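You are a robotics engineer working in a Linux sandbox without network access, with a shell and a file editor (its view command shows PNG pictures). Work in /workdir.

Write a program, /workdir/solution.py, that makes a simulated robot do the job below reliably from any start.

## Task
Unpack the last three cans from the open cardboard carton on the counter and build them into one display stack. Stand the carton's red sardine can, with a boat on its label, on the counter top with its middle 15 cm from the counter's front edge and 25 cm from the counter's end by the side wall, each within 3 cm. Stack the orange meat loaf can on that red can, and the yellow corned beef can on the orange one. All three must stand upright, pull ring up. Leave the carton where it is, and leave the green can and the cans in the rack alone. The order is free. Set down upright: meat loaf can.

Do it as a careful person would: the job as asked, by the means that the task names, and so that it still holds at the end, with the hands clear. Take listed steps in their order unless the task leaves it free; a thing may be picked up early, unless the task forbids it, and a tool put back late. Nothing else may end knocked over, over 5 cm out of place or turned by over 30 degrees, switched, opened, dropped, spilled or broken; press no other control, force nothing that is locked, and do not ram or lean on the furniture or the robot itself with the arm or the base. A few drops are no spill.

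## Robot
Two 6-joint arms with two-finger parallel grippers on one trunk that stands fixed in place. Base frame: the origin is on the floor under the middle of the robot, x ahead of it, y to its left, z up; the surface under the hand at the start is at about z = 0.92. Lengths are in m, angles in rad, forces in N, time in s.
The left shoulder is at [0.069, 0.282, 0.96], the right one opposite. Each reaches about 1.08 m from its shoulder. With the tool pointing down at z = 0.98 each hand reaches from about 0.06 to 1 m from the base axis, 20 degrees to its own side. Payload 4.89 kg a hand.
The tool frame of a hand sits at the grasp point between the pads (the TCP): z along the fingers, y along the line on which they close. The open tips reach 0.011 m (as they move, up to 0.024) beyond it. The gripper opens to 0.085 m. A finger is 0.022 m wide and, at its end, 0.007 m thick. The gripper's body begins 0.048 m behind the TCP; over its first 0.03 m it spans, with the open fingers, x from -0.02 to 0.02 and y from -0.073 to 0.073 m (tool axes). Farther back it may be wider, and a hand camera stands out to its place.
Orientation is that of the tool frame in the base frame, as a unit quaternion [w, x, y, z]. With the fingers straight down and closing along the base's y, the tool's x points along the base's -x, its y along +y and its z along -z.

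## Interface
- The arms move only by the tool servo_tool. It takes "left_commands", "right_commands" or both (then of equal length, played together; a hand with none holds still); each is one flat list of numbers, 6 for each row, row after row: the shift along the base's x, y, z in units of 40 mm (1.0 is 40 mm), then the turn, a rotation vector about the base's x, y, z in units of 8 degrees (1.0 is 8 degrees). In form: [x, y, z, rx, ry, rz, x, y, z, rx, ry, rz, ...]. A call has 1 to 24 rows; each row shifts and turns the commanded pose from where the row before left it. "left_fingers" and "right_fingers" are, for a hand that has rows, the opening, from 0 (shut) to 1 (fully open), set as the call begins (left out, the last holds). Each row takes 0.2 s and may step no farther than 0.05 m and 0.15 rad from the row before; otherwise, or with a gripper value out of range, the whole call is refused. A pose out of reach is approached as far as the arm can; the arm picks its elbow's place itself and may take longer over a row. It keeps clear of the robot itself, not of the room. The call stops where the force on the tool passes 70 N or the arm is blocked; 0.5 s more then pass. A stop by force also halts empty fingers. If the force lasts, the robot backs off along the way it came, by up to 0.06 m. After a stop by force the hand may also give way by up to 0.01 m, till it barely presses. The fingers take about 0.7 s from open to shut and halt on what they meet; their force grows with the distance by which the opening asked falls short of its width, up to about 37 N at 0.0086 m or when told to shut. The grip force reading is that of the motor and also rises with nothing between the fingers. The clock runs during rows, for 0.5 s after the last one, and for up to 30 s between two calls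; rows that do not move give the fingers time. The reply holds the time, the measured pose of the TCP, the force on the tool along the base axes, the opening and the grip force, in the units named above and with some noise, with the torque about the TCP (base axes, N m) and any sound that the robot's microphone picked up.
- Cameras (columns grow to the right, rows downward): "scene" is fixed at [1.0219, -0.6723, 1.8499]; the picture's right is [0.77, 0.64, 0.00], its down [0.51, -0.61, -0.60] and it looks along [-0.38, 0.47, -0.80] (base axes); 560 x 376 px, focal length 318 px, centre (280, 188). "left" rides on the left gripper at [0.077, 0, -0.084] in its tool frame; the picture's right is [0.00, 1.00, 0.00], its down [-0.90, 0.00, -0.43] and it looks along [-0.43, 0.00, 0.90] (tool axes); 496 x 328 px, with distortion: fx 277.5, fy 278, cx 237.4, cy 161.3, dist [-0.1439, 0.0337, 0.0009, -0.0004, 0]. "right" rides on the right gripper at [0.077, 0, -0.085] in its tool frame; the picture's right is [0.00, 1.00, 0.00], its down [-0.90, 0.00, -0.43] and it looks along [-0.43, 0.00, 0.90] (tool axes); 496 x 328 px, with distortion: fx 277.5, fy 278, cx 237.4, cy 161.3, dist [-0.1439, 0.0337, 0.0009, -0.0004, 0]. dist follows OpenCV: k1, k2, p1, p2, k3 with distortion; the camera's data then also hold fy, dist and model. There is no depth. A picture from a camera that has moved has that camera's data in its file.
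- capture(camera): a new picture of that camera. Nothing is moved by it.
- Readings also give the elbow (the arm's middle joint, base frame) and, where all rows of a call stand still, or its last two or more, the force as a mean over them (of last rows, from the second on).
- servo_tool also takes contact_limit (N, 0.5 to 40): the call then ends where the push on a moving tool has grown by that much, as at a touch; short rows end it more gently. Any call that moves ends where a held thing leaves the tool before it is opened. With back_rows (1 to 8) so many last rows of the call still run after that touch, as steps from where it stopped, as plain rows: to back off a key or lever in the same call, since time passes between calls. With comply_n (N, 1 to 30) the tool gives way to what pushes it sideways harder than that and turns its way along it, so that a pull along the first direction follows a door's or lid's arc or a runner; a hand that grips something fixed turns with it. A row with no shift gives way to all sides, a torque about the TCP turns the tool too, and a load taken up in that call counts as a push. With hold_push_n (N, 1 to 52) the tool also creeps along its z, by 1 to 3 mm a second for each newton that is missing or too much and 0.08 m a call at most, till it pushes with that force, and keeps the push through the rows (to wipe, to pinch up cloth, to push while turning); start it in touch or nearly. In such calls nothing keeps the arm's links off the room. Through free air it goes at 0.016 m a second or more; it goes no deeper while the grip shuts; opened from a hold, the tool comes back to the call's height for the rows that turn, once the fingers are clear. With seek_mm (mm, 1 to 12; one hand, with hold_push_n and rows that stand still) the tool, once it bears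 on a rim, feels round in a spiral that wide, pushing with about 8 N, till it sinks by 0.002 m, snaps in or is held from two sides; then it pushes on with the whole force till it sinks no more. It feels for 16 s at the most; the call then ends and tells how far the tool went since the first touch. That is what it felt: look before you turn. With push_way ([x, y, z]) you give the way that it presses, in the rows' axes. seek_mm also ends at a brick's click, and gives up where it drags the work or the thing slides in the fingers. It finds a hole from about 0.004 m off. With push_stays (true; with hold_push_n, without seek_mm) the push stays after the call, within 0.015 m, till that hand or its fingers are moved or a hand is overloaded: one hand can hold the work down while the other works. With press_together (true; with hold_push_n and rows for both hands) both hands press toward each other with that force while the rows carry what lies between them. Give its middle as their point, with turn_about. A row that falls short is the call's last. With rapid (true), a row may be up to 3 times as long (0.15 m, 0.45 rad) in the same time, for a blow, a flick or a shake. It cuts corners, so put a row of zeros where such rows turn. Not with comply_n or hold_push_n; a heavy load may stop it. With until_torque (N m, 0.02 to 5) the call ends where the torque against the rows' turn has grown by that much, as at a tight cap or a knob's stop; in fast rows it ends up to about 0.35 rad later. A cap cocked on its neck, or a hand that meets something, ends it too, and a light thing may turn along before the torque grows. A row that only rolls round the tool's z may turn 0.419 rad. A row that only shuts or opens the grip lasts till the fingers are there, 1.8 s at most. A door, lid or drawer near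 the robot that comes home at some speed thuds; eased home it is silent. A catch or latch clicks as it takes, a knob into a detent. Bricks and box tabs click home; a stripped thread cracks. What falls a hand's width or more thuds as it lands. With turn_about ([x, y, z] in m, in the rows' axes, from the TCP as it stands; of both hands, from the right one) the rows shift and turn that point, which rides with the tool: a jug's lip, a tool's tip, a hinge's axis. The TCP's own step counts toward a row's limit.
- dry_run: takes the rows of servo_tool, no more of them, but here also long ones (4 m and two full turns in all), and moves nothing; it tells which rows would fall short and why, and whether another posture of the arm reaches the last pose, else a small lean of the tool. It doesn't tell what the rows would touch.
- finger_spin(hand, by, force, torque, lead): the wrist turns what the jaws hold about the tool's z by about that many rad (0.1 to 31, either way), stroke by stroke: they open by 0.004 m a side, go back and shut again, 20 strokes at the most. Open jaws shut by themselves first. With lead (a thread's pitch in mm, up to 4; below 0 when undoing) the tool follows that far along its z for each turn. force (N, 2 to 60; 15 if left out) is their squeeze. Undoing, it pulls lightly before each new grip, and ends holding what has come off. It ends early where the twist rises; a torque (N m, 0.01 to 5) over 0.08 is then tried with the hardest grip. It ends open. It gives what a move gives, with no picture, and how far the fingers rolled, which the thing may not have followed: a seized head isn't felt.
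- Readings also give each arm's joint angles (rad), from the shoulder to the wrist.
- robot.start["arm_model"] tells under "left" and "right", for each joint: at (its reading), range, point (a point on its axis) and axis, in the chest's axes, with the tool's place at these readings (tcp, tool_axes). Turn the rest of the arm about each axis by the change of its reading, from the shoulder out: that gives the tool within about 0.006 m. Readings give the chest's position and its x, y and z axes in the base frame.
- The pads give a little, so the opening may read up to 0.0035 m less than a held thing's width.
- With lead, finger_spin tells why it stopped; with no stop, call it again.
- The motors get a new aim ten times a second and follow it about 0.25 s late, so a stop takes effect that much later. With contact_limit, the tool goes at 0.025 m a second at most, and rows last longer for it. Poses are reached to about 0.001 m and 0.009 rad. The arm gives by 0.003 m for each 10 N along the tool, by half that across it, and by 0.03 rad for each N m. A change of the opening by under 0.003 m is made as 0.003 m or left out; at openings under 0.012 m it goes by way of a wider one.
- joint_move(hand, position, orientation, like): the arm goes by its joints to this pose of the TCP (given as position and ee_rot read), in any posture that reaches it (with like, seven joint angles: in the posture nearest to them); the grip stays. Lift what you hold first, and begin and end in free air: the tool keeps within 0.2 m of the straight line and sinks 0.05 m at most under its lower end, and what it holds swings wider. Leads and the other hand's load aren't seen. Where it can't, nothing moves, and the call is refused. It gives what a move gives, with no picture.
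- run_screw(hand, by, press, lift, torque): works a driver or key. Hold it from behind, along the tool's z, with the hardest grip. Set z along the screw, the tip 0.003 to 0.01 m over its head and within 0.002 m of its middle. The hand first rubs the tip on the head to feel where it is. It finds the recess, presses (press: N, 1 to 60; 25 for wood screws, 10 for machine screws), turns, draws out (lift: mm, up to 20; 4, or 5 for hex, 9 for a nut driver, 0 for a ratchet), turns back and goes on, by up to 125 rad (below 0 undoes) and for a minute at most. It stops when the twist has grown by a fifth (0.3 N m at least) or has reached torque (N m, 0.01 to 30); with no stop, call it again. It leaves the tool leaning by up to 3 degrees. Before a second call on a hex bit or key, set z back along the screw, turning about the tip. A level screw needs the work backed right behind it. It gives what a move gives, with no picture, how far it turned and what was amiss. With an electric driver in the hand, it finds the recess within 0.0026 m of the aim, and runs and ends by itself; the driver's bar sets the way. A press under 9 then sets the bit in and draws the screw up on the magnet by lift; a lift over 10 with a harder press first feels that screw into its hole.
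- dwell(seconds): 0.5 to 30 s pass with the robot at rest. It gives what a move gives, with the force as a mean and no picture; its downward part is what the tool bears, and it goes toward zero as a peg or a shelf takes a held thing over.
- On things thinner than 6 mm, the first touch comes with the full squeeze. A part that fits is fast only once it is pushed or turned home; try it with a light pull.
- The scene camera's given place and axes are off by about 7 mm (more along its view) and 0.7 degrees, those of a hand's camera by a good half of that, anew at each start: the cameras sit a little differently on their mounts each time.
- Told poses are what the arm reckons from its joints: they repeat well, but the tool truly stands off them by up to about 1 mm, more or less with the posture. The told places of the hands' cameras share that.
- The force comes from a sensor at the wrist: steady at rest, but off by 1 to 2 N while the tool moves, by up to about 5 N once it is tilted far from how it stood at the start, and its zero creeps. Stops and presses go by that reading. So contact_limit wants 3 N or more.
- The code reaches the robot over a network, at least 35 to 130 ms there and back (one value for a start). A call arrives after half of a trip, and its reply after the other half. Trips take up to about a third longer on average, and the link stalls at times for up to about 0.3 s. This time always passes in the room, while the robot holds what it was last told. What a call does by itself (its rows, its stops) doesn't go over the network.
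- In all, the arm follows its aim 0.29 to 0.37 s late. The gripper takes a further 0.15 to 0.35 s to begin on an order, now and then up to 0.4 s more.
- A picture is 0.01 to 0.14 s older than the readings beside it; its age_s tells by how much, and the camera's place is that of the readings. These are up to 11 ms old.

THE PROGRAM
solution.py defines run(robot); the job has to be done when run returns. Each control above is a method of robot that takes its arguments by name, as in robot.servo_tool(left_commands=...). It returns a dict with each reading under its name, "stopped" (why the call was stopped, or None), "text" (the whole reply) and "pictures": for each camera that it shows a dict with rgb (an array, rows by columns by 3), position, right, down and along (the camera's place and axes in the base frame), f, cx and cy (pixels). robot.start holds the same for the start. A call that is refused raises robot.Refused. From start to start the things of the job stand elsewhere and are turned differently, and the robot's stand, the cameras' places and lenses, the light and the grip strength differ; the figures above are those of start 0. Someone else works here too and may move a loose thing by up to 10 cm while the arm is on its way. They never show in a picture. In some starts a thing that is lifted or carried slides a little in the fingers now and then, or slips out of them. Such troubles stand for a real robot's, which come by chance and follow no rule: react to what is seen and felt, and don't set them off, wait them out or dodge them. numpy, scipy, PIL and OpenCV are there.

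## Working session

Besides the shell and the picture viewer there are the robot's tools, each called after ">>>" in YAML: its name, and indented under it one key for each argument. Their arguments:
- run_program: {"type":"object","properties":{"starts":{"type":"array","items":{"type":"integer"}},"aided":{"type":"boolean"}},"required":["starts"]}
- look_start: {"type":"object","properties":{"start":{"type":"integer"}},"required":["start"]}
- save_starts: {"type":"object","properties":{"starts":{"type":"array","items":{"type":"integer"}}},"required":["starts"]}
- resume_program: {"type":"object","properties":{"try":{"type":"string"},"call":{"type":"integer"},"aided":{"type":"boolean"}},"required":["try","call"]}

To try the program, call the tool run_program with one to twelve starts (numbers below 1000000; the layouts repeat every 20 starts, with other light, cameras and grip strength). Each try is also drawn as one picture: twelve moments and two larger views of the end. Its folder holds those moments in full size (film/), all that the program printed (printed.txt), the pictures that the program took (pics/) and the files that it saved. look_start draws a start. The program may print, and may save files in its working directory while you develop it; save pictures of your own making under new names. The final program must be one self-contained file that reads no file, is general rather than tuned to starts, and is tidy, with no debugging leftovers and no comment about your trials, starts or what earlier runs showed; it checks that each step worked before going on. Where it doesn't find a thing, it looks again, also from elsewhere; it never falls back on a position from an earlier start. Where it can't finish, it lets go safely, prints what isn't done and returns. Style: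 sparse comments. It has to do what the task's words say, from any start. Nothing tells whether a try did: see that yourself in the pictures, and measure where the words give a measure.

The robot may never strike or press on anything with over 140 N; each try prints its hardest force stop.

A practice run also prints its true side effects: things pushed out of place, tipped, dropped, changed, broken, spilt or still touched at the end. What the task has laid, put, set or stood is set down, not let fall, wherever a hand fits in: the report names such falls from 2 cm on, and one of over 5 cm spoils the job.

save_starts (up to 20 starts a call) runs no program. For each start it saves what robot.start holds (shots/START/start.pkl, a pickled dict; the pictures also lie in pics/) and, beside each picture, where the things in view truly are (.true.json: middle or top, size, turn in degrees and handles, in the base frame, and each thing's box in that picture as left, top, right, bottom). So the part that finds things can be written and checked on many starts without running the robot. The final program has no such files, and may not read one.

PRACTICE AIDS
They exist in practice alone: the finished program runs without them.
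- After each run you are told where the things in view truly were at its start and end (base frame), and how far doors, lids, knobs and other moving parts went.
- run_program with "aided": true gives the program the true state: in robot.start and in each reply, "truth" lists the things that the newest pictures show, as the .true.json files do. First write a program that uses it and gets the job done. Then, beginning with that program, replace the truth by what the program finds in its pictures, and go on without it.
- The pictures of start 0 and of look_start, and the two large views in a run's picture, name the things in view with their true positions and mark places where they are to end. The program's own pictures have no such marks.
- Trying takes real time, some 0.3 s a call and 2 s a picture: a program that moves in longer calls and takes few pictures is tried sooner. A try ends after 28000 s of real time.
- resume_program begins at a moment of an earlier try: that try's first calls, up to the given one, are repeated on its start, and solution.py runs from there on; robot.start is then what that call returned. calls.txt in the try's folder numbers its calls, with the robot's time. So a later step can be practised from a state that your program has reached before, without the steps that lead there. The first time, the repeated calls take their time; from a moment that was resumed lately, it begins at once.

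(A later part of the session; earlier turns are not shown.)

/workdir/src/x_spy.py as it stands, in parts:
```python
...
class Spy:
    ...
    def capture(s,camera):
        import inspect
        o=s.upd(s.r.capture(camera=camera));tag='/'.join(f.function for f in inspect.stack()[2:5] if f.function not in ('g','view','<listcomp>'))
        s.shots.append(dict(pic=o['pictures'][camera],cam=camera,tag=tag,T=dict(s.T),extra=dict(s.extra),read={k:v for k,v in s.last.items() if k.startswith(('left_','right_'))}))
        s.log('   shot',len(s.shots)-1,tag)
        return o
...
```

```bash
cd /workdir && cat src/c_arm.py src/d_plan.py
```

```text
# Arms. A pose is (x, y, z, yaw, pitch): the hand camera faces along yaw, and pitch swings the fingers that way.

def tool_axes(poses):
    ahead, pitch = heading(poses[..., 3]), poses[..., 4:5]
    x = -ahead * np.cos(pitch) - UP * np.sin(pitch)
    z = ahead * np.sin(pitch) - UP * np.cos(pitch)
    return np.stack([x, np.cross(z, x), z], axis=-1)


def from_tool(poses, points):
    return poses[..., None, :3] + points @ np.swapaxes(tool_axes(poses), -1, -2)


def shifted(poses, shifts):
    return poses + np.concatenate([shifts, np.zeros_like(shifts[..., :2])], axis=-1)


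def raised(poses, heights):
    return shifted(poses, np.multiply.outer(heights, UP))


def tip_depth(opening):
    return np.sqrt(0.0575 ** 2 - (opening / 2 - 0.0057) ** 2) - 0.033


def finger_balls(opening):
    """Fingers and their linkage as balls (x, y, z, radius) in the tool frame."""
    outline = [(0.008, 0.004, 0.003, 0.004), (0.008, 0.004, 0.012, 0.004), (0.007, 0.006, 0.021, 0.005),
               (0.008, 0.011, 0.030, 0.005), (0.008, 0.017, 0.039, 0.005), (0.008, 0.025, 0.051, 0.006),
               (0.008, 0.023, 0.064, 0.007)]
    return np.array([(sx * x, sy * (opening / 2 + out), tip_depth(opening) - back, r)
                     for x, out, back, r in outline for sx in (-1, 0, 1) for sy in (-1, 1)])


PALM_BALLS = np.array([(x, y, z, 0.005) for x in (-0.014, 0, 0.014)
                       for y, z in ((-0.031, -0.034), (0.031, -0.034), (-0.026, -0.045), (0.026, -0.045),
                                    (-0.012, -0.054), (0.012, -0.054), (0, -0.054))])
BODY_BALLS = np.array([(0, y, -0.069, 0.021) for y in (-0.045, -0.022, 0, 0.022, 0.045)]
                      + [(0, 0, z, 0.044) for z in (-0.115, -0.15, -0.19)]
                      + [(0.082, y, -0.096, 0.026) for y in (-0.008, 0.008)] + [(0.05, 0, -0.12, 0.025)])


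class Arm:
    def __init__(self, robot, side):
        self.robot, self.side = robot, side
        model = robot.start["arm_model"][side]
        point, normal = np.array(model["point"]), np.array(model["axis"][1])
        flat = point - np.outer((point - point[0]) @ normal, normal)
        down = np.array(model["tool_axes"][2])
        self.base = point[0] + robot.start["chest position"]
        self.upper, self.fore = norm(flat[3] - flat[1]), norm(flat[4] - flat[3])
        self.tool_length = (model["tcp"] - point[5]) @ down
        wrist = model["tcp"] - self.tool_length * down
        self.wrist_link, self.wrist_offset = norm(wrist - point[5]), (wrist - point[0]) @ normal
        self.roll_limit = model["range"][6][1] - 0.17
        self.pose = np.zeros(5)
        self.read(robot.start)
        self.sync()
        self.home = np.array([HOME[0], np.copysign(HOME[1], self.base[1]), HOME[2], 0, 0])
        self.mount, self.mount_quality = np.zeros(3), 0.0

    def view(self, picture=None):
        """What the hand camera sees, with the empty fingers blanked out."""
        picture = picture or self.robot.capture(camera=self.side)["pictures"][self.side]
        if self.mount_quality < 0.62 and self.width > GRASP_OPENING - 0.003:
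            mount, quality = mount_error(View(picture), self.position, self.axes, self.width)
            if quality > max(self.mount_quality, 0.45):
                self.mount, self.mount_quality = mount, quality
        view = View(picture, self.axes @ self.mount)
        if not self.holding:
            balls = finger_balls(self.width)
            view.hide(self.position + balls[:, :3] @ self.axes.T, balls[:, 3])
        return view

    def read(self, reply):
        self.position = np.array(reply[f"{self.side}_position"])
        self.axes = Rotation.from_quat(np.roll(reply[f"{self.side}_ee_rot"], -1)).as_matrix()
        self.width = reply[f"{self.side}_width"]

    def sync(self):
        yaw = np.arctan2(-self.axes[0, 1], self.axes[1, 1])
        pitch = np.arctan2(self.axes[:, 2] @ heading(yaw), -self.axes[2, 2])
        self.pose = np.r_[self.position, self.pose[3] + wrap(yaw - self.pose[3]), pitch]
        self.aim_axes = self.axes

    def plane(self, poses):
        """The wrist's centre and the bearing of the arm's plane."""
        wrist = poses[..., :3] - self.tool_length * tool_axes(poses)[..., 2]
        out = (wrist - self.base)[..., :2]
        aside = np.arcsin(np.clip(self.wrist_offset / norm(out), -1, 1))
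        return wrist, np.arctan2(out[..., 1], out[..., 0]) - aside

    def unwound(self, poses):
        poses = np.array(poses, float)
        bearing = self.plane(poses)[1]
        poses[..., 3] = bearing + wrap(poses[..., 3] - bearing)
        return poses

    def posture(self, poses):
        """How much reach is left (m; below 0 where a pose can't be taken), and the arm's links as balls."""
        axes = tool_axes(poses)
        wrist, bearing = self.plane(poses)
        out, normal = heading(bearing), heading(bearing + np.pi / 2)
        link = np.cross(axes[..., 2], normal)
        twist, link = norm(link), unit(link)
        bend = wrist - self.wrist_link * link
        fore_end = bend - self.wrist_offset * normal
        span = norm(fore_end - self.base)
        roll = np.arctan2(dot(link, -axes[..., 1]), dot(link, -axes[..., 0]))
        turned = poses[..., 3] - bearing
        roll = turned + wrap(roll - turned)
        spare = np.min([self.upper + self.fore - 0.012 - span, span - 0.3, dot(fore_end - self.base, out) - 0.15,
                        0.3 * (twist - 0.45), 0.2 * (self.roll_limit - np.abs(roll))], axis=0)
        line = unit(fore_end - self.base)
        along = np.minimum((span ** 2 + self.upper ** 2 - self.fore ** 2) / (2 * span), self.upper)[..., None]
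        elbow = self.base + along * line + np.sqrt(self.upper ** 2 - along ** 2) * np.cross(line, normal)
        forearm = [fore_end + t * (elbow - fore_end) for t in (0, 0.2, 0.4, 0.6)]
        centres = np.stack([wrist, bend, (bend + fore_end) / 2] + forearm, axis=-2)
        return spare, centres, np.full(centres.shape[-2], 0.065)

    def servo(self, poses, **options):
        """Go through closely spaced poses; returns why the arm stopped, or None."""
        for first in range(0, len(poses), 24):
            rows = []
            for pose in poses[first:first + 24]:
                turn = Rotation.from_matrix(tool_axes(pose) @ self.aim_axes.T).as_rotvec()
                turn *= 0.145 / max(norm(turn), 0.145)
                rows += [*(pose[:3] - self.pose[:3]) / 0.04, *turn / np.radians(8)]
                self.pose, self.aim_axes = pose, Rotation.from_rotvec(turn).as_matrix() @ self.aim_axes
            try:
                reply = self.robot.servo_tool(**{f"{self.side}_commands": [float(v) for v in rows]}, **options)
            except self.robot.Refused as refusal:
                self.sync()
                return str(refusal)
            self.read(reply)
            if reply["stopped"]:
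                self.sync()
                return reply["stopped"].split(";")[0]
        return None

    def move(self, *waypoints, step=0.04, **options):
        """Go through the waypoints and come to rest at the last; returns why the arm didn't get there, or None."""
        for _ in range(2):
            path = spaced([self.pose, *waypoints], step)
            stop = self.servo([*path, path[-1], path[-1]], **options)
            miss = norm(self.position - self.pose[:3])
            if stop or miss < 0.004:
                return stop
            self.sync()
            waypoints = waypoints[-1:]
            if miss > 0.03:
                break
        return "the arm fell short"

    def fingers(self, opening):
        self.servo([self.pose], **{f"{self.side}_fingers": opening / FULL_OPENING})

    @property
    def holding(self):
        return abs(self.width - 2 * CAN_R) < 0.007


def spaced(waypoints, step):
    """Poses along the waypoints, at most one step apart, with a soft start and stop."""
    waypoints = np.array(waypoints)
    legs = np.diff(waypoints, axis=0)
    rows = np.r_[0, np.cumsum(np.maximum(norm(legs[:, :3]) / step, norm(legs[:, 3:]) / 0.13) + 1e-6)]
    weights = np.ones(int(rows[-1]) + 2)
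    weights[[0, -1]] = 0.5
    marks = np.cumsum(weights) / weights.sum() * rows[-1]
    return np.stack([np.interp(marks, rows, column) for column in waypoints.T], axis=-1)


# Planning

def box_distance(points, low, high):
    excess = np.maximum(np.asarray(low) - points, points - np.asarray(high))
    return norm(np.maximum(excess, 0)) + np.minimum(excess.max(axis=-1), 0)


def can_distance(points, can):
    along = (points - can.centre) @ can.axis
    radial = norm(points - can.centre - along[..., None] * can.axis) - CAN_R
    axial = np.abs(along) - CAN_H / 2
    return np.hypot(np.maximum(radial, 0), np.maximum(axial, 0)) + np.minimum(np.maximum(radial, axial), 0)


def carton_boxes():
    """Floor, walls and flaps, as corners of boxes in the carton's frame."""
    x, y = CARTON_HALF
    wall, rim = CARTON_FLOOR, CARTON_RIM
    return [((-x, -y, -0.1), (x, y, wall)),
            ((-x - 0.022, -y - wall, 0), (-x, y + wall, rim + 0.002)),
            ((-x - 0.04, -y - wall, 0), (-x, y + wall, 0.065)),
            ((x, -y - wall, 0), (x + wall, y + wall, rim - 0.004)),
            ((-x, -y - wall, 0), (x, -y, rim - 0.004)),
            ((-x, y, 0), (x, y + wall, rim - 0.004)),
            ((x + 0.002, -y, rim - 0.022), (x + wall + FLAP, y, rim + 0.004)),
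            ((-x, -y - wall - FLAP, rim - 0.016), (x, -y - 0.002, rim)),
            ((-x, y + 0.002, rim - 0.016), (x, y + wall + FLAP, rim))]


class Room:
    """What is known of the counter, the carton and the cans that stand or lie about."""

    def __init__(self):
        self.counter = self.carton = None
        self.cans = {}
        self.failed_grasps = []

    @property
    def goal(self):
        return self.counter.to_world([GOAL_FROM_FRONT, GOAL_FROM_END, 0])

    def in_carton(self, point):
        return np.all(np.abs(self.carton.to_local(point)[..., :2]) < CARTON_HALF, axis=-1)

    def floor(self, point):
        return COUNTER_Z + CARTON_FLOOR * self.in_carton(point)

    def distance(self, points, but=None, top=True):
        found = [points[..., 2] - COUNTER_Z]
        if self.counter is not None:
            local = self.counter.to_local(points)
            found = [COUNTER_DEPTH - local[..., 0], local[..., 1] + 0.15]
            found += [box_distance(local, (-0.02, 0, -1), (2, 3, 0))] if top else []
        if self.carton is not None:
            local = self.carton.to_local(points)
            found += [box_distance(local, *box) for box in carton_boxes()]
        found += [can_distance(points, can) for colour, can in self.cans.items() if colour != but]
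        return np.min(found, axis=0)

    def clearance(self, arm, poses, opening, but=None, held=None):
        """Reach to spare, and the least gap between the arm, with what it holds, and the room or the resting arm."""
        spare, links, radii = arm.posture(poses)
        balls = np.vstack([finger_balls(opening), BODY_BALLS] + ([can_balls(held)] if held else []))
        hand = from_tool(poses, balls[:, :3])
        gap = np.minimum((self.distance(hand, but) - balls[:, 3]).min(axis=-1),
                         (self.distance(links) - radii).min(axis=-1))
        mirror = [1, -np.sign(arm.home[1]), 1]
        resting_arm = ((0, HOME[1] - 0.1, HOME[2] - 0.03), (HOME[0] + 0.08, 1, 2))
        across = np.minimum(box_distance(hand * mirror, *resting_arm).min(axis=-1) - 0.04,
                            (box_distance(links * mirror, *resting_arm) - radii).min(axis=-1))
        return spare, np.minimum(gap, across)

    def route(self, arm, end, held=None):
        """Waypoints from the arm's pose to the end that stay in reach and clear of the room."""
        start, end = arm.pose, arm.unwound(end)
        opening = max(arm.width, GRASP_OPENING)
        spare, gap = self.clearance(arm, np.array([start, end]), opening, held=held)
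        least_spare, least_gap = min(spare[0], 0) - 0.004, min(0.015, gap.min() - 0.003)
        options = [[start, end]]
        for share in (0.2, 0.35, 0.5, 0.65, 0.8):
            via = start + share * (end - start)
            options += [[start, raised(via, max(start[2], end[2]) - via[2]), end]]
        for height, pull in grid(max(start[2], end[2]) + np.arange(0, 0.2, 0.04), [0, 0.06, 0.15, 0.25]):
            via = np.array([start, end])
            via[:, 2] = height
            via[:, :2] += pull * unit(arm.base[:2] - via[:, :2])
            options += [[start, *between, end] for between in (via[:1], via[1:], via, via * [1, 1, 1, 1, 0])]
        for middle in grid([0.5, 0.65], arm.base[1] + np.array([-0.25, 0, 0.15]), [1.25, 1.35], [0.0], [0.0]):
            options += [[start, raised(start, rise), middle, raised(end, rise), end] for rise in (0.02, 0.1)]
        best, best_cost = None, np.inf
        for waypoints in sorted(options, key=lambda w: len(spaced(w, 0.02))):
            path = spaced(waypoints, 0.02)
            if len(path) >= best_cost:
                break
            spare, gap = self.clearance(arm, path, opening, held=held)
            cost = len(path) + 150 * np.maximum(0.035 - gap, 0).sum()
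            if held:
                cost += 100 * np.maximum(0.13 - self.counter.to_local(path[:, :3])[:, 0], 0).sum()
            if spare.min() > least_spare and gap.min() > least_gap and cost < best_cost:
                best, best_cost = waypoints[1:], cost
        return best

    def free_spots(self, but):
        """Places on the counter where a can may wait, with room around them for the hand."""
        spots = grid(np.arange(0.13, 0.28, 0.02), np.arange(0.13, COUNTER_LENGTH - 0.1, 0.02), [0.0])
        spots = self.counter.to_world(spots)
        gaps = np.min([self.distance(spots + height * UP, but, top=False) for height in (0.03, 0.09)], axis=0)
        return spots[(gaps > 0.075) & (norm(spots - self.goal) > 0.1)]

    def ways_out(self, colour):
        """Shifts, the shortest first, from where the can rises without catching on anything."""
        can = self.cans[colour]
        balls = can_balls(can)
        options = np.vstack([(0, 0), grid([0.02, 0.04, 0.07, 0.1], np.radians(np.arange(0, 360, 30)))])
        shifts = options[:, :1] * heading(options[:, 1]) + 0.005 * UP
        steps = np.linspace(0, 1, 7)[:, None, None]
        way = np.concatenate([shifts * (1 - steps * [1, 1, 0]), shifts + steps * lift_height(self, can) * UP])
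        gaps = (self.distance(way[:, :, None] + balls[:, :3], colour, top=False) - balls[:, 3]).min(axis=(0, 2))
        at_first = (self.distance(shifts[0] + balls[:, :3], colour, top=False) - balls[:, 3]).min()
        return shifts[gaps > min(at_first, 0.007) - 0.002]


def can_balls(can):
    across = unit(np.cross(can.axis, [0.3, 0.5, 0.8]))
    rim = [(CAN_R - 0.004) * (np.cos(a) * across + np.sin(a) * np.cross(can.axis, across))
           for a in np.arange(12) * np.pi / 6]
    return np.array([(*(can.centre + s * (CAN_H / 2 - 0.004) * can.axis + r), 0.004)
                     for s in (-1, -0.5, 0, 0.5, 1) for r in rim])


def in_hand(can, pose):
    axes = tool_axes(pose)
    return Can((can.centre - pose[:3]) @ axes, can.axis @ axes)


def upright_pitch(held):
    return np.arctan2(-held.axis[0], -held.axis[2])


def pad_contact(held):
    """How long the line is on which a pad touches the can."""
    line = held.centre + np.outer(np.linspace(-0.5, 0.5, 88) * CAN_H, held.axis)
    return 0.001 * np.sum((np.abs(line[:, 0]) < 0.0085) & (line[:, 2] > -0.017) & (line[:, 2] < 0.016))


@dataclass
class Grasp:
    cost: float
    pose: np.ndarray
    entry: np.ndarray
    way_out: list
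    held: Can


def grasp_poses(arm, can):
    """Poses in reach at which the pads lie well on the can and the palm stays off it."""
    if can.standing:
        options = grid(np.radians(np.arange(0, 360, 10)), np.radians([-45, -30, -25, -20, -15, -10, 0, 10]),
                       np.sign(can.axis[2]) * np.array([0.023, 0.028, 0.033]), [0.0])
    else:
        options = grid(np.arctan2(can.axis[1], can.axis[0]) + np.array([0, np.pi]), np.radians(np.arange(-75, 50, 5)),
                       np.arange(-0.04, 0.041, 0.005), [0, 0.005, 0.01])
    poses = np.c_[can.centre + options[:, 2:3] * can.axis, options[:, :2]]
    poses[:, :3] -= options[:, 3:4] * tool_axes(poses)[..., 2]
    poses = arm.unwound(poses)
    palm = (can_distance(from_tool(poses, PALM_BALLS[:, :3]), can) - PALM_BALLS[:, 3]).min(axis=-1)
    poses = poses[(arm.posture(poses)[0] > 0.005) & (palm > 0.002)]
    return poses[[pad_contact(in_hand(can, pose)) >= 0.015 for pose in poses]]


def best_way(room, arm, colour, poses, ways, opening=GRASP_OPENING):
    """For each pose: the cheapest of the ways (two shifts, one after the other, and a cost) and what it costs."""
    costs, chosen = np.full(len(poses), np.inf), np.zeros((len(poses), 2, 3))
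    for first, second, extra in ways:
        index = np.flatnonzero(costs > extra + 0.6)
        shifts = np.stack([np.broadcast_to(shift, (len(poses), 3))[index] for shift in (first, second)], axis=1)
        shares = np.array([(0.2, 0), (0.45, 0), (0.7, 0), (1, 0), (1, 0.15), (1, 0.3), (1, 0.6), (1, 1)])
        spare, gap = room.clearance(arm, shifted(poses[index, None], shares @ shifts), opening, colour)
        spare, gap = spare.min(axis=-1), gap.min(axis=-1)
        cost = extra + 150 * np.maximum(0.008 - gap, 0) + 10 * np.maximum(0.04 - spare, 0)
        better = (spare > 0) & (gap > 0.0005) & (cost < costs[index])
        costs[index[better]], chosen[index[better]] = cost[better], shifts[better]
    return costs, chosen


def grasps(room, arm, colour):
    """Workable grasps of the can: the best for each way it then sits in the hand and each side it is taken from."""
    can = room.cans[colour]
    poses = grasp_poses(arm, can)
    gap = np.min([room.clearance(arm, poses, opening, colour)[1] for opening in (GRASP_OPENING, 2 * CAN_R)], axis=0)
    poses, gap = poses[gap > 0.0005], gap[gap > 0.0005]
    back = -tool_axes(poses)[..., 2]
    steep = np.abs(np.degrees(poses[:, 4:]) + 10) < 36
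    entry_costs, entries = best_way(room, arm, colour, poses, [
        (0.07 * np.where(steep, UP, back), 0.01 * UP, 0), (0.07 * back, 0.05 * UP, 0.3), (0.11 * back, 0.05 * UP, 0.6)])
    exit_costs, exits = best_way(room, arm, colour, poses, [
        (shift, lift_height(room, can) * UP, 10 * norm(shift)) for shift in room.ways_out(colour)[:8]])
    costs = (entry_costs + exit_costs + 150 * np.maximum(0.008 - gap, 0) + 0.5 * np.abs(poses[:, 4])
             + 0.05 * np.abs(poses[:, 3] - arm.pose[3]))
    for failed in room.failed_grasps:
        costs += 2 * (norm((poses - failed) / [0.03, 0.03, 0.03, 0.4, 0.3]) < 1)
    best = {}
    for i in np.flatnonzero(np.isfinite(costs)):
        pose, held = poses[i], in_hand(can, poses[i])
        off_centre = abs(held.centre @ np.cross(held.axis, [0, 1, 0]))
        cost = costs[i] + 60 * max(0.034 - pad_contact(held), 0) + 15 * off_centre
        key = round(np.degrees(upright_pitch(held))), round(pose[3])
        if key not in best or cost < best[key].cost:
            way_out = list(shifted(pose, np.cumsum(exits[i], axis=0)))
            best[key] = Grasp(cost, pose, shifted(pose, entries[i, 0]), way_out, held)
    return sorted(best.values(), key=lambda grasp: grasp.cost)


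def rolls(room, arm, colour):
    """Ways to roll a lying can towards the open with the shut fingertips on its top: (cost, entry, touch, stroke)."""
    can = room.cans[colour]
    spots = room.carton.origin[None] if room.in_carton(can.centre) else room.free_spots(colour)
    side = np.cross(can.axis, UP)
    side *= np.sign(side @ (spots[np.argmin(norm(spots - can.centre))] - can.centre))
    options = grid(np.radians(np.arange(0, 360, 15)), np.radians([-85, -75, -60, -45, -30, 0]),
                   np.linspace(-0.03, 0.03, 5))
    poses = np.c_[can.centre + options[:, 2:] * can.axis + (CAN_R + 0.008) * UP - 0.006 * side, options[:, :2]]
    poses[:, :3] -= tool_axes(poses) @ [-0.008, 0, tip_depth(0) - 0.003]
    poses = arm.unwound(poses)
    gap = room.clearance(arm, poses, 0, colour)[1]
    poses, offsets = poses[gap > 0], np.abs(options[gap > 0, 2])
    back = -0.09 * tool_axes(poses)[..., 2]
    costs = (best_way(room, arm, colour, poses, [(back, 0.05 * UP, 0)], 0)[0]
             + best_way(room, arm, colour, poses, [(ROLL_STROKE * side, back, 0)], 0)[0]
             + 0.5 * np.abs(poses[:, 4]) + 15 * offsets + 0.05 * np.abs(poses[:, 3] - arm.pose[3]))
    return [(costs[i], shifted(poses[i], back[i]), poses[i], ROLL_STROKE * side)
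            for i in np.flatnonzero(np.isfinite(costs))]


def lift_height(room, can):
    if room.in_carton(can.centre):
        return COUNTER_Z + CARTON_RIM + 0.03 + CAN_H / 2 - can.centre[2]
    return 0.06


def putting(held, spots, yaws, turn):
    """The poses in which the held can rests on the spots, upright but for the turn."""
    poses = np.c_[spots, yaws, np.full(len(spots), wrap(upright_pitch(held) + turn))]
    poses[:, :3] += rest_height(turn) - tool_axes(poses) @ held.centre
    return poses


def rest_height(turn):
    return UP * (CAN_R if abs(np.sin(turn)) > 0.5 else CAN_H / 2)


def hover(poses, stacking):
    """Where the hand waits over a set-down; past a stack, so that its camera sees the stack's top."""
    return shifted(poses, HOVER * UP + 0.06 * stacking * heading(poses[..., 3]))


def set_downs(room, arm, start, held, spots, turn, but=None):
    """The best pose, with its cost, to go to from the start so as to put the held can on one of the spots."""
    options = grid(np.arange(len(spots)), np.radians(np.arange(0, 360, 10)))
    spots = spots[options[:, 0].astype(int)]
    poses = arm.unwound(putting(held, spots, options[:, 1], turn))
    waits = hover(poses, spots[0, 2] > COUNTER_Z + CAN_R)
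    spare = np.min([arm.posture(one)[0] for one in (poses, raised(poses, HOVER), waits)], axis=0)
    poses, waits, spots, spare = (values[spare > 0] for values in (poses, waits, spots, spare))
    if not len(poses):
        return None
    gap = np.min([room.clearance(arm, one, GRASP_OPENING + 0.01, but)[1] for one in (poses, waits)], axis=0)
    on_the_way = arm.posture(start + np.linspace(0, 1, 9)[:, None, None] * (waits - start))[0].min(axis=0)
    distance = norm((spots - start[:3])[:, :2])
    cost = (60 * np.maximum(0.025 - gap, 0) + 25 * np.maximum(0.06 - spare, 0) + 20 * np.maximum(-on_the_way, 0)
            + 0.3 * np.abs(poses[:, 3] - start[3]) + 10 * (distance - distance.min())
            + 15 * np.maximum(0.15 - room.counter.to_local(waits[:, :3])[:, 0], 0))
    ring_away_from_robot = 1 + (tool_axes(poses) @ held.axis)[:, 0]
    cost += 1.5 * abs(np.sin(turn)) * ring_away_from_robot
    cost[gap < 0.004] = np.inf
    best = np.argmin(cost)
    return (cost[best], poses[best], spots[best]) if np.isfinite(cost[best]) else None


def viewing_poses(arm, target, tilt, distance, bearings):
    """Poses that aim the hand camera at the target, tilted so far from straight down."""
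    poses = np.c_[np.zeros((len(bearings), 3)), bearings, np.full(len(bearings), tilt - CAMERA_TILT)]
    poses[:, :3] = target - tool_axes(poses) @ (CAMERA_PLACE + distance * CAMERA_ALONG)
    return arm.unwound(poses)
```

```bash
cd /workdir && cat src/e_job.py; cat src/x_spy.py
```

```text
# The job

@dataclass
class Transfer:
    arm: Arm
    grasp: Grasp
    spots: np.ndarray
    turn: float


class Job:
    def __init__(self, robot):
        self.robot = robot
        self.room = Room()
        self.arms = [Arm(robot, side) for side in HANDS]
        self.load = None
        self.swung = False
        self.approach = None
        self.trouble = None
        self.inspected = None
        self.set_upright = set()
        self.setbacks = self.stalls = 0
        self.chance = np.random.default_rng(0)

    # Moving and looking

    def travel(self, arm, pose):
        held = self.load[1] if self.load else None
        waypoints = self.room.route(arm, pose, held)
        if waypoints is None:
            raise Setback("no clear way for the arm")
        self.arm = arm
        expect_free(arm.move(*waypoints, step=0.03 if held else 0.04))

    def rest(self, but=None):
        for arm in sorted(self.arms, key=lambda arm: arm is not self.arm):
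            if arm is not but and norm(arm.pose - arm.home) > 0.03:
                self.travel(arm, arm.home)

    def go(self, arm, pose):
        self.rest(but=arm)
        self.travel(arm, pose)

    def view(self):
        view = self.arm.view()
        view.block(self.room.carton, carton_boxes()[1:])
        return view

    def aim_at(self, target, tilt, distance, bearing=0.0, leeway=180):
        """Point a hand camera at the target from about this bearing; False where neither hand gets there."""
        turns = np.radians(sorted(range(-leeway, leeway + 1, 15), key=abs))
        for arm in sorted(self.arms, key=lambda arm: arm is not self.arm):
            poses = viewing_poses(arm, target, np.radians(tilt), distance, bearing + turns)
            spare, gap = self.room.clearance(arm, poses, FULL_OPENING)
            for pose in poses[(spare > 0.01) & (gap > 0.025)][:3]:
                if self.room.route(arm, pose):
                    self.go(arm, pose)
                    return True
        return False

    def find_site(self, name, arm, first_view, finder, least, places):
        site, quality = finder(first_view)
        for place in places:
            if quality >= least:
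                break
            self.go(arm, np.array([*(place + self.jitter()), 0, 0]))
            site, quality = finder(arm.view())
        if quality < least:
            raise Setback(f"the {name} was not found")
        return site

    def find_sites(self):
        left, right = self.arms
        pictures = self.robot.start["pictures"] if not self.setbacks else {}
        views = [arm.view(pictures.get(arm.side)) for arm in self.arms]
        self.room.counter = self.find_site("counter's corner", right, views[1], find_counter, 1.4,
                                           [right.home[:3], (0.45, -0.33, 1.3), (0.5, -0.2, 1.3), (0.38, -0.25, 1.3)])
        self.room.carton = self.find_site("carton", left, views[0], find_carton, 0.52,
                                          [(0.55, 0.2, 1.3), (0.65, 0.1, 1.3), (0.6, 0.4, 1.3), (0.5, 0.0, 1.3)])

    def jitter(self):
        """A level shift, so that a repeated look is taken from somewhere else."""
        return self.chance.uniform(-0.04, 0.04, 3) * [1, 1, 0] * (self.stalls > 1)

    def stack_viewpoints(self):
        bearings = self.room.counter.yaw - np.array([np.pi / 2, 0])
        return [(self.room.goal + 1.5 * CAN_H * UP, 40, 0.34, bearing) for bearing in bearings]

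    def viewpoints(self):
        """Where to look for the cans, the likeliest places first: (target, tilt, distance, bearing)."""
        room, side = self.room, self.room.counter.yaw + np.pi / 2
        points = [(room.carton.to_world([-0.01, y, 0]), 5, 0.4, 0.0) for y in (0.09, -0.09)]
        if self.trouble is not None and not room.in_carton(self.trouble):
            points += [(np.r_[self.trouble[:2], COUNTER_Z], 5, 0.4, 0.0)]
        points += self.stack_viewpoints()
        points += [(room.counter.to_world([x, y, 0]), 5, 0.42, 0.0) for y in (0.4, 0.12, 0.95) for x in (0.12, 0.36)]
        points += [(room.carton.to_world([0, -sign * 0.16, 0.03]), 60, 0.3, sign * side) for sign in (1, -1)]
        points += [(room.carton.to_world([x, 0, 0]), 5, 0.36, 0.0) for x in (-0.14, 0.1)]
        return points

    def survey(self, viewpoints):
        """Look around until all three cans are found, and further the more has gone wrong."""
        room, views, guesses, found, carton_quality = self.room, [], [], {}, 0.58
        for target, *direction in viewpoints:
            if not self.aim_at(target + self.jitter(), *direction):
                continue
            view = self.arm.view()
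            carton, quality = find_carton(view)
            if quality > carton_quality:
                room.carton, carton_quality = carton, quality
            view.block(room.carton, carton_boxes()[1:])
            views.append(view)
            guesses += can_guesses(view, room)
            found = name_cans(views, guesses)
            room.cans.update(found)
            if all(colour in found for colour in ORDER) and len(views) > max(self.stalls, 1):
                break
        self.inspected = None
        room.cans = {colour: can for colour, can in room.cans.items() if colour in found or colour not in ORDER}

    @staticmethod
    def read_ends(views, can):
        """Point the can's axis at its pull ring, as far as the views show its ends."""
        matches = {1: [], -1: []}
        for view in views:
            seen = settle([view], can, 0.004)
            end, match = tab_match(view, seen)
            if match is not None and support(view, seen) > GOOD_FIT:
                matches[end].append(match)
        if max(matches[-1], default=PLAIN_END) > max(matches[1], default=PLAIN_END):
            can.axis = -can.axis

    def confirm(self, views, can, reach):
        """The can as the views show it near where it should be."""
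        seen = settle(views, Can(can.centre, can.axis), reach)
        if max(support(view, seen) for view in views) < GOOD_FIT:
            raise Setback("a can is not where it should be")
        if seen.standing:
            self.read_ends(views, seen)
        return seen

    # What to do next

    def covered(self, colour):
        can = self.room.cans[colour]
        return [other for other, above in self.room.cans.items()
                if norm(above.centre - can.centre - CAN_H * UP) < 1.3 * CAN_R]

    def built(self):
        """How many cans of the stack are in place, and where the next one is to stand."""
        spot, slack = self.room.goal, 0.02
        for level, colour in enumerate(ORDER):
            can = self.room.cans.get(colour)
            if can is None or colour not in self.set_upright or not can.standing or norm(can.foot - spot) > slack:
                return level, spot
            spot, slack = can.top, 0.011
        return len(ORDER), spot

    def plan(self, colour, spots, turns=(0.0,), pitches=(-1.4, 0.9)):
        """The cheapest way to put a can on one of the spots: upright, or turned over by one of the turns."""
        best, best_cost = None, np.inf
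        for arm in self.arms:
            for grasp in grasps(self.room, arm, colour):
                cost = grasp.cost + 0.3 * (arm is not self.arm)
                for turn in turns:
                    if cost < best_cost and pitches[0] <= wrap(upright_pitch(grasp.held) + turn) <= pitches[1]:
                        down = set_downs(self.room, arm, grasp.way_out[-1], grasp.held, spots, turn, colour)
                        if down and cost + down[0] < best_cost and self.room.route(arm, grasp.entry):
                            best, best_cost = Transfer(arm, grasp, spots, turn), cost + down[0]
        return best

    def spare_spots(self, near, but):
        """A few free spots close by, and some more that lie apart from those."""
        spots, chosen = self.room.free_spots(but), []
        for spot in spots[np.argsort(norm(spots - near))]:
            if len(chosen) < 10 and all(norm(spot - other) > 0.03 for other in chosen):
                chosen.append(spot)
        return np.array(chosen)

    def plan_aside(self, colour):
        spots = self.spare_spots(self.room.cans[colour].centre, colour)
        return self.plan(colour, spots) or self.plan(colour, spots, (np.pi / 2, -np.pi / 2))

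    def find_ring(self, colour):
        can = self.room.cans[colour]
        bearing = np.arctan2(can.axis[1], can.axis[0])
        views = [self.view() for end, towards in ((can.foot, bearing), (can.top, bearing + np.pi))
                 if self.aim_at(end, 40, 0.24, towards, leeway=30)]
        if views:
            self.room.cans[colour] = can = self.confirm(views, can, 0.012)
            self.read_ends(views, can)
        self.inspected = colour

    def advance(self):
        """Make one move towards the finished stack."""
        level, spot = self.built()
        colour = ORDER[level]
        if colour not in self.room.cans:
            raise Setback(f"the {colour} can was not found")
        in_the_way = [other for other in ORDER[level + 1:] if other in self.room.cans
                      and norm((self.room.cans[other].centre - spot)[:2]) < 0.085]
        wanted, colour = colour, (in_the_way + [colour])[0]
        for _ in ORDER:
            colour = (self.covered(colour) + [colour])[0]
        if not self.room.cans[colour].standing and colour != self.inspected:
            self.find_ring(colour)
        transfer = None
        if colour == wanted and (level == 0 or self.room.cans[colour].foot[2] < COUNTER_Z + 0.01):
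            transfer = self.plan(colour, spot[None], pitches=np.radians([-31, 11] if level else [-80, 50]))
        transfer = transfer or self.plan_aside(colour)
        if transfer is None:
            self.roll_out(colour)
        elif self.pick(colour, transfer.arm, transfer.grasp):
            self.place(transfer.spots, transfer.turn)

    # Handling

    def plan_roll(self, colour):
        options = [(*roll, arm) for arm in self.arms for roll in rolls(self.room, arm, colour)]
        options.sort(key=lambda option: option[0])
        return next((option[1:] for option in options[:20] if self.room.route(option[-1], option[1])), None)

    def roll_out(self, colour):
        """Roll a can that lies where the fingers don't fit round it."""
        can = self.room.cans[colour]
        roll = None if can.standing else self.plan_roll(colour)
        if roll is None:
            raise Setback(f"no way to take hold of the {colour} can")
        entry, touch, stroke, arm = roll
        self.trouble = can.centre
        self.go(arm, entry)
        arm.fingers(0)
        self.approach = entry
        expect_free(arm.move(touch, step=0.005, contact_limit=8))
        if arm.move(raised(touch, -0.014), step=0.002, contact_limit=4):
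            arm.move(shifted(arm.pose, stroke), step=0.004, hold_push_n=6, push_way=[0, 0, -1])
            arm.sync()
        lifted = np.r_[arm.pose[:2], touch[2:]]
        expect_free(arm.move(lifted, lifted + entry - touch, step=0.01))
        self.approach = None
        arm.fingers(FULL_OPENING)
        self.survey(self.viewpoints())

    def pick(self, colour, arm, grasp):
        """Take the can and lift it; False where a close look shows that it needs another grasp."""
        room = self.room
        planned = room.cans[colour]
        self.trouble = planned.centre
        room.failed_grasps.append(grasp.pose)
        self.go(arm, grasp.entry)
        room.cans[colour] = can = self.confirm([self.view()], planned, 0.016)
        shift = can.centre - planned.centre
        if can.axis @ planned.axis < 0.995 or norm(shift) > 0.006:
            room.failed_grasps.pop()
            return False
        self.approach = shifted(grasp.entry, shift)
        arm.fingers(GRASP_OPENING)
        expect_free(arm.move(self.approach, shifted(grasp.pose, shift), step=0.005, contact_limit=8))
        arm.fingers(0)
        if not arm.holding:
            raise Setback(f"the fingers missed the {colour} can")
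        self.load, self.swung, self.stalls = (colour, grasp.held), False, 0
        self.approach = self.inspected = None
        self.set_upright.discard(colour)
        room.failed_grasps.pop()
        del room.cans[colour]
        expect_free(arm.move(*[shifted(pose, shift) for pose in grasp.way_out], step=0.03))
        self.check_load()
        return True

    def check_load(self):
        """Follow the can where it has slid in the fingers; returns the view taken for that."""
        arm, (colour, held) = self.arm, self.load
        view = arm.view()
        if not arm.holding:
            raise Setback(f"the {colour} can slipped out")
        seen = held_fit(view, arm.position, arm.axes, held)
        up = arm.axes[2]
        slide = (seen.centre - held.centre) @ up
        if norm(seen.foot - held.foot - slide * up) < 0.014:
            seen = Can(held.centre + min(slide, 0) * up, held.axis)
        else:
            self.swung = True
        self.load = (colour, seen)
        view.hide(arm.position + np.array([seen.foot, seen.centre, seen.top]) @ arm.axes.T, CAN_R)
        return view

    def place(self, spots, turn):
        arm, room, (colour, held) = self.arm, self.room, self.load
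        base = next((other for other, can in room.cans.items() if norm(can.top - spots[0]) < 0.01), None)
        down = set_downs(room, arm, arm.pose, held, spots, turn)
        if down is None:
            raise Setback("no room to set the can down")
        _, pose, spot = down
        self.trouble = spot
        self.travel(arm, hover(pose, base is not None))
        view = self.check_load()
        held = self.load[1]
        if base:
            room.cans[base] = self.confirm([view], room.cans[base], 0.016)
            level, spot = self.built()
            if ORDER[level] != colour or self.swung or pad_contact(held) < 0.012:
                raise Setback("the stack or the grip is not as it should be")
        pose = putting(held, spot[None], pose[3:4], turn)[0]
        expect_free(arm.move(raised(pose, HOVER), step=0.02))
        self.lower(pose, exact=base is not None)
        held = self.load[1]
        centre = np.r_[(arm.position + arm.axes @ held.centre)[:2], (spot + rest_height(turn))[2]]
        room.cans[colour] = can = Can(centre, unit(arm.axes @ held.axis * ([1, 1, 0] if turn else [0, 0, 1])))
        self.let_go()
        if not -0.6 < pose[4] < 0.25:
            self.aim_at(can.top if can.standing else can.centre, 15, 0.22, pose[3])
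        room.cans[colour] = can = self.confirm([self.view()], can, 0.012)
        if can.axis[2] > 0.97:
            self.set_upright.add(colour)

    def lower(self, pose, exact):
        """Let the can down until what is under it bears it."""
        arm, before = self.arm, self.load[1]
        stop = arm.move(raised(pose, -0.022), step=0.003, contact_limit=4)
        if not arm.holding:
            raise Setback("the can slipped out")
        if stop is None:
            raise Setback("nothing bears the can")
        if arm.position[2] - pose[2] > 0.012:
            self.check_load()
            miss = arm.position + arm.axes @ self.load[1].foot - from_tool(pose, before.foot)[0]
            if abs(miss[2]) > 0.012 or (exact and norm(miss[:2]) > 0.008):
                raise Setback("the can does not sit right")

    def let_go(self):
        arm = self.arm
        arm.fingers(GRASP_OPENING + 0.008)
        self.load = None
        self.rise(0.07)
        arm.fingers(FULL_OPENING)

    def rise(self, height):
        """Go straight up as far towards this height as the arm reaches and the room lets it."""
        arm = self.arm
        poses = raised(arm.pose, np.arange(0, height + 0.001, 0.005))
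        spare, gap = self.room.clearance(arm, poses, arm.width)
        free = np.logical_and.accumulate((spare > min(spare[0], 0) - 0.005) & (gap > min(gap[0], 0) - 0.008))
        expect_free(arm.move(poses[free][-1], step=0.02))

    def recover(self):
        """Get the hand empty, open and clear after a setback."""
        arm = self.arm
        if self.load and arm.holding:
            self.rise(HOVER)
            self.check_load()
            tilt = upright_pitch(self.load[1])
            turn = min((0.0, np.pi / 2, -np.pi / 2, np.pi), key=lambda turn: abs(wrap(tilt + turn)))
            self.place(self.spare_spots(arm.position, None), 0.0 if abs(tilt) < 0.9 else turn)
            return
        if self.load:
            self.load, self.trouble = None, arm.position
        if arm.width < FULL_OPENING - 0.003:
            arm.fingers(max(arm.width, GRASP_OPENING))
            approach, self.approach = self.approach, None
            if approach is not None:
                expect_free(arm.move(approach, step=0.02))
            self.rise(np.clip(1.12 - arm.pose[2], 0.05, 0.15))
            arm.fingers(FULL_OPENING)
        self.robot.dwell(seconds=1.5)

    def give_up(self):
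        """Set down whatever the hand still holds and draw back."""
        arm = self.arm
        try:
            if arm.holding:
                arm.move(raised(arm.pose, COUNTER_Z - arm.pose[2]), step=0.004, contact_limit=4)
                self.let_go()
            self.rest()
        except Setback as setback:
            print(f"Could not draw back: {setback}.")

    def work(self):
        if self.room.carton is None:
            self.find_sites()
        self.survey(self.viewpoints())
        if self.built()[0] < len(ORDER):
            for _ in range(12):
                self.advance()
                if self.built()[0] == len(ORDER):
                    break
            self.survey(self.stack_viewpoints() + self.viewpoints())
        if self.built()[0] < len(ORDER):
            raise Setback("the stack is not as it should be")
        self.rest()


def expect_free(stop):
    if stop:
        raise Setback(stop.rstrip("."))


def run(robot):
    job = Job(robot)
    while job.setbacks < MOST_SETBACKS and job.stalls < MOST_STALLS:
        try:
            if job.setbacks:
                job.recover()
            job.work()
            print("The three cans are stacked.")
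            return
        except Setback as setback:
            job.setbacks += 1
            job.stalls += 1
            print(f"Setback: {setback}.")
    job.give_up()
    level = job.built()[0] if job.room.counter else 0
    missing = [f"the {colour} can is not in the stack" for colour in ORDER[level:]]
    print("Not done:", ", ".join(missing) or "the last check of the stack")


import pickle,time,traceback
NAMES={'red':'boat-label sardine can','orange':'meat loaf can','yellow':'corned beef can','green':'fish-label sardine can'}
class Spy:
    def __init__(s,r):
        s.r=r;s.start=dict(r.start);s.start.setdefault('pictures',{});[(print('missing',k),s.start.__setitem__(k,pickle.load(open('/workdir/shots/0/start.pkl','rb'))[k])) for k in ('arm_model','chest position') if k not in s.start];s.Refused=r.Refused;s.T={};s.last=dict(r.start);s.shots=[];s.f=open('log.txt','w');s.tag='';s.extra={};s.upd(r.start)
    def log(s,*a): print(*a,file=s.f,flush=True)
    def upd(s,o):
        s.last.update(o)
        for t in o.get('truth',[]): s.T[t['name']]=t
        return o
    def truth(s): return ' '.join('%s%s/%d'%(c[0],s.T[n]['centre'],s.T[n]['tilt']) for c,n in NAMES.items() if n in s.T and c!='green').replace(', ',',')
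    def servo_tool(s,**k):
        o=s.upd(s.r.servo_tool(**k));h='left' if 'left_commands' in k else 'right'
        s.log('  ',h[0],o['t'],len(k[h+'_commands'])//6,np.round(o[h+'_position'],3),'F',o[h+'_ft_force'],'w',o[h+'_width'],(o['stopped'] or '')[:50],o.get('heard',''),s.truth())
        return o
    def capture(s,camera):
        import inspect
        o=s.upd(s.r.capture(camera=camera));tag='/'.join(f.function for f in inspect.stack()[2:5] if f.function not in ('g','view','<listcomp>'))
        s.shots.append(dict(pic=o['pictures'][camera],cam=camera,tag=tag,T=dict(s.T),extra=dict(s.extra),read={k:v for k,v in s.last.items() if k.startswith(('left_','right_'))}))
        s.log('   shot',len(s.shots)-1,tag)
        return o
    def dwell(s,**k): return s.upd(s.r.dwell(**k))
def _wrap(name):
    f=getattr(Job,name)
    def g(self,*a,**k):
        t0=time.process_time()
        try: r=f(self,*a,**k)
        except Setback as e: self.robot.log('!',name,e);raise
        cans=' '.join('%s%s%s'%(c[0],x.centre.round(3),x.axis.round(1)) for c,x in self.room.cans.items())
        more={'plan':lambda:r and (r.arm.side,r.grasp.pose.round(3),(r.grasp.entry-r.grasp.pose)[:3].round(2),(r.grasp.way_out[0]-r.grasp.pose)[:2].round(2),round(r.grasp.cost,1),r.turn),'check_load':lambda:(self.load[1].centre.round(3),np.degrees(upright_pitch(self.load[1])).round(1)),'confirm':lambda:(r.centre.round(4),r.axis.round(2),[(round(support(v,r),2),tab_match(v,r)[1]) for v in a[0]])}
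        self.robot.log('#',name,'%.1fs'%(time.process_time()-t0),more[name]() if name in more else cans);return r
    setattr(Job,name,g)
for _n in ('survey','plan','check_load','confirm','find_ring','place','pick','recover','find_sites','roll_out'): _wrap(_n)
_init=Job.__init__
def _seeded(self,robot):
    _init(self,robot)
    if robot.start['t']>1: self.set_upright={'red','orange'}
Job.__init__=_seeded
_run=run
def run(robot):
    spy=Spy(robot)
    try: _run(spy)
    finally: pickle.dump(spy.shots,open('shots.pkl','wb'));print('t',spy.last['t'],'shots',len(spy.shots))
```

```bash
cd /workdir && ls; ls -d */021_start1000 021_start1000 2>/dev/null; D=$(find / -type d -name "021_start1000" 2>/dev/null | head -1); echo $D; ls $D; sed -n 70,100p $D/calls.txt | cut -c1-260; cat $D/printed.txt | head -40; cat t_o.py | head -30
```

```text
cal.pkl
cam.py
conf.py
data.py
ed.py
hue.pkl
kin.py
lg.py
lib.py
lids.pkl
m2.py
m3.py
mk.sh
mont.py
moved.py
offl.py
pics
runs
shots
show.py
slips.py
solution.py
src
src_v1
start0
summ.py
sv.py
t2.py
t_acc.py
t_b.py
t_c.py
t_cal.py
t_col.py
t_cov.py
t_find.py
t_fing.py
t_h2.py
t_h3.py
t_held.py
t_hue.py
t_hue2.py
t_l3.py
t_lid.py
t_lid2.py
t_o.py
t_or.py
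t_plan.py
t_prof.py
t_ring.py
t_roll.py
t_site.py
t_sur.py
t_v.py
v_cov.py
runs/021_start1000
/workdir/runs/021_start1000
calls.txt
film
film.png
pics
printed.txt
solution.py
70 150.7 s capture
71 154.1 s servo_tool
72 154.2 s capture
73 158.0 s servo_tool
74 158.0 s capture
75 164.7 s servo_tool
76 166.9 s servo_tool
77 167.0 s capture
78 171.7 s servo_tool
79 171.7 s capture
80 178.6 s servo_tool
81 183.7 s servo_tool
82 183.7 s capture
83 185.2 s servo_tool
84 188.8 s servo_tool
85 189.7 s servo_tool
86 191.5 s servo_tool
87 193.6 s servo_tool
88 195.0 s servo_tool
89 197.1 s dwell
90 200.6 s servo_tool
91 203.8 s servo_tool
92 203.9 s capture
93 207.0 s servo_tool
94 207.1 s capture
95 210.6 s servo_tool
96 210.7 s capture
97 217.1 s servo_tool
98 218.9 s servo_tool
99 218.9 s capture
100 223.2 s servo_tool
Setback: stopped in row 6 (left hand): the held thing left the tool.
Setback: stopped in row 17 (right hand): the held thing left the tool.
Setback: stopped in row 15 (right hand): the force on the tool changed by as much as was asked.
Setback: stopped in row 6 (right hand): the held thing left the tool.
Setback: stopped in row 6 (right hand): the held thing left the tool.
The three cans are stacked.
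from lib import *
import json
from PIL import Image
def pic(run,n):
    d=json.load(open(f'runs/{run}/pics/{n}.json'));d={k:np.array(v) if isinstance(v,list) else v for k,v in d.items()};d['rgb']=np.array(Image.open(f'runs/{run}/pics/{n}.png').convert('RGB'));return d
if __name__=='__main__':
  ims=[];ms=[]
  for n in ('073_right','075_right','166_left','168_left'):
    p=pic('021_start1006',n);v=View(p)
    c=Can(np.array([.587,-.216,1.051]),UP,True);c=settle([v],c,.006)
    px=v.project(c.centre[None])[0].astype(int);x,y=px
    pts=as_seen(v,c).surface(as_seen(v,c).half_angle*np.linspace(-.6,.6,9),np.linspace(-.8,.8,9)[:,None]);rgb=v.sample(cv2.GaussianBlur(p['rgb'].astype(np.float32),(0,0),1),v.project(pts)).reshape(-1,3)
    L=np.log(rgb+4);w,yl=L[:,0]-L[:,1],L[:,1]-L[:,2];hue=np.degrees(np.arctan2(yl,w));dep=np.hypot(w,yl)
    print(n,round(support(v,c),2),shares([v],c),'hue',np.percentile(hue[dep>.5],[10,50,90]).round() if (dep>.5).any() else None,'depth',np.percentile(dep,[10,50,90]).round(2),'R',np.median(rgb[:,0]),np.median(p['rgb'][...,0]))
    crop=lambda im: np.pad(im,((100,100),(100,100),(0,0)))[y:y+200,x+20:x+180]
    ims.append(crop(p['rgb']));ims.append(crop((np.dstack([v.colours[k] for k in('red','orange','yellow')])*255).astype(np.uint8)))
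  mont(ims,8,'/tmp/a.png',1.2)
```

```bash
cd /workdir && cp solution.py solution_v12.py && cat > solution.py <<'E'
import numpy as np
def run(robot):
    s=robot.start
    for k in ('t','right_position','right_ee_rot','right_ft_force','right_torque','right_width','stopped','right_elbow'): print(k,s.get(k))
    for c in ('right','scene'):
        o=robot.capture(camera=c)
        for t in o.get('truth',[]): print(c,t['name'],t.get('centre'),t.get('tilt'),t.get('top'),t.get('turn'))
E
```

```text
(no output)
```

>>> resume_program:
  try: "021_start1000"
  call: 84
  aided: true

```text
start 1000: the program ran to its end; ended at 189 s after 2 calls; force stops 0; side effects: loaf box is still touched; picture: runs/022_start1000/film.png
truly, at the start (base frame, m): boat-label sardine can middle [0.708, 0.075, 0.968], turned -90.0 degrees; meat loaf can middle [0.648, 0.15, 0.968], turned -90.0 degrees; corned beef can middle [0.708, 0.225, 0.968], turned -90.0 degrees; sardine carton right flap middle [0.678, -0.021, 1.017], turned to 186.0 degrees (shut 0.0, open 194.0); sardine carton front flap middle [0.566, 0.15, 0.983], turned to 248.0 degrees (shut 0.0, open 252.0); cloth drawer middle [0.598, -0.141, 0.848], slid to 0.0 (shut 0.0, open 0.28); sardine carton left flap middle [0.678, 0.32, 1.017], turned to 186.0 degrees (shut 0.0, open 194.0); sardine carton middle [0.678, 0.15, 0.97], turned -90.0 degrees; fish-label sardine can middle [0.828, -0.18, 0.964], turned -90.0 degrees
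truly, at the end (base frame, m): boat-label sardine can middle [0.587, -0.217, 0.964], turned -110.0 degrees; meat loaf can middle [0.587, -0.217, 1.051], turned -85.0 degrees; corned beef can middle [0.613, -0.157, 0.964], turned -56.0 degrees; sardine carton right flap middle [0.678, -0.021, 1.017], turned to 186.1 degrees (shut 0.0, open 194.0); cloth drawer middle [0.598, -0.141, 0.848], slid to 0.0 (shut 0.0, open 0.28); fish-label sardine can middle [0.828, -0.18, 0.964], turned -90.0 degrees; price card middle [0.78, -0.35, 0.92], turned -82.0 degrees; sardine carton front flap middle [0.566, 0.15, 0.983], turned to 248.0 degrees (shut 0.0, open 252.0); sardine carton middle [0.678, 0.15, 0.97], turned -90.0 degrees; price card middle [0.89, -0.34, 0.92], turned -96.0 degrees; sardine carton back flap middle [0.818, 0.15, 1.016], turned to 192.1 degrees (shut 0.0, open 196.0); crossed-out price card middle [0.97, -0.22, 0.92], turned -94.0 degrees; sardine carton left flap middle [0.678, 0.321, 1.017], turned to 186.1 degrees (shut 0.0, open 194.0); crossed-out price card middle [0.97, -0.34, 0.92], turned -85.0 degrees
truly, parts that move: sardine carton right flap turns from 0 (shut) to 194 (open) degrees: 186 at the start, 186 to 186.1 on the way, 186.1 at the end; sardine carton front flap turns from 0 (shut) to 252 (open) degrees: 248 at the start, 248 to 248 on the way, 248 at the end; cloth drawer slides from 0 (shut) to 280 (open) mm: 0 at the start, 0 to 0 on the way, 0 at the end; sardine carton left flap turns from 0 (shut) to 194 (open) degrees: 186 at the start, 186 to 186.1 on the way, 186.1 at the end; sardine carton back flap turns from 0 (shut) to 196 (open) degrees: 192.1 at the start, 192.1 to 192.1 on the way, 192.1 at the end; card drawer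 slides from 0 (shut) to 280 (open) mm: 0 at the start, 0 to 0 on the way, 0 at the end
t 188.8
right_position [0.6114, -0.1553, 0.9992]
right_ee_rot [0.07, 0.642, 0.762, -0.058]
right_ft_force [0.1, 0.1, -0.1]
right_torque [0.02, 0.0, -0.01]
right_width 0.0661
stopped stopped in row 15 (right hand): the force on the tool changed by as much as was asked; the commanded pose now lies on the row's line, as far along as the tool got
right_elbow [0.1899, -0.3731, 1.362]
right boat-label sardine can [0.587, -0.217, 0.964] 0 None None
right meat loaf can [0.587, -0.217, 1.051] 0 None None
right corned beef can [0.613, -0.157, 0.964] 0 None None
right sardine carton right flap [0.678, -0.021, 1.017] None None None
right cloth drawer [0.598, -0.141, 0.848] None None None
right fish-label sardine can [0.828, -0.18, 0.964] 0 None None
right price card [0.78, -0.35, 0.92] 0 None None
right sardine carton front flap [0.566, 0.15, 0.983] None None None
right sardine carton [0.678, 0.15, 0.97] 0 None None
right price card [0.89, -0.34, 0.92] 0 None None
right sardine carton back flap [0.818, 0.15, 1.016] None None None
right crossed-out price card [0.97, -0.22, 0.92] 0 None None
right sardine carton left flap [0.678, 0.321, 1.017] None None None
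right crossed-out price card [0.97, -0.34, 0.92] 0 None None
scene boat-label sardine can [0.587, -0.217, 0.964] 0 None None
scene meat loaf can [0.587, -0.217, 1.051] 0 None None
scene corned beef can [0.613, -0.157, 0.964] 0 None None
scene sardine carton right flap [0.678, -0.021, 1.017] None None None
scene cloth drawer [0.598, -0.141, 0.848] None None None
scene fish-label sardine can [0.828, -0.18, 0.964] 0 None None
scene price card [0.78, -0.35, 0.92] 0 None None
scene sardine carton front flap [0.566, 0.15, 0.983] None None None
scene sardine carton [0.678, 0.15, 0.97] 0 None None
scene price card [0.89, -0.34, 0.92] 0 None None
scene sardine carton back flap [0.818, 0.15, 1.016] None None None
scene crossed-out price card [0.97, -0.22, 0.92] 0 None None
scene sardine carton left flap [0.678, 0.321, 1.017] None None None
scene crossed-out price card [0.97, -0.34, 0.92] 0 None None
```

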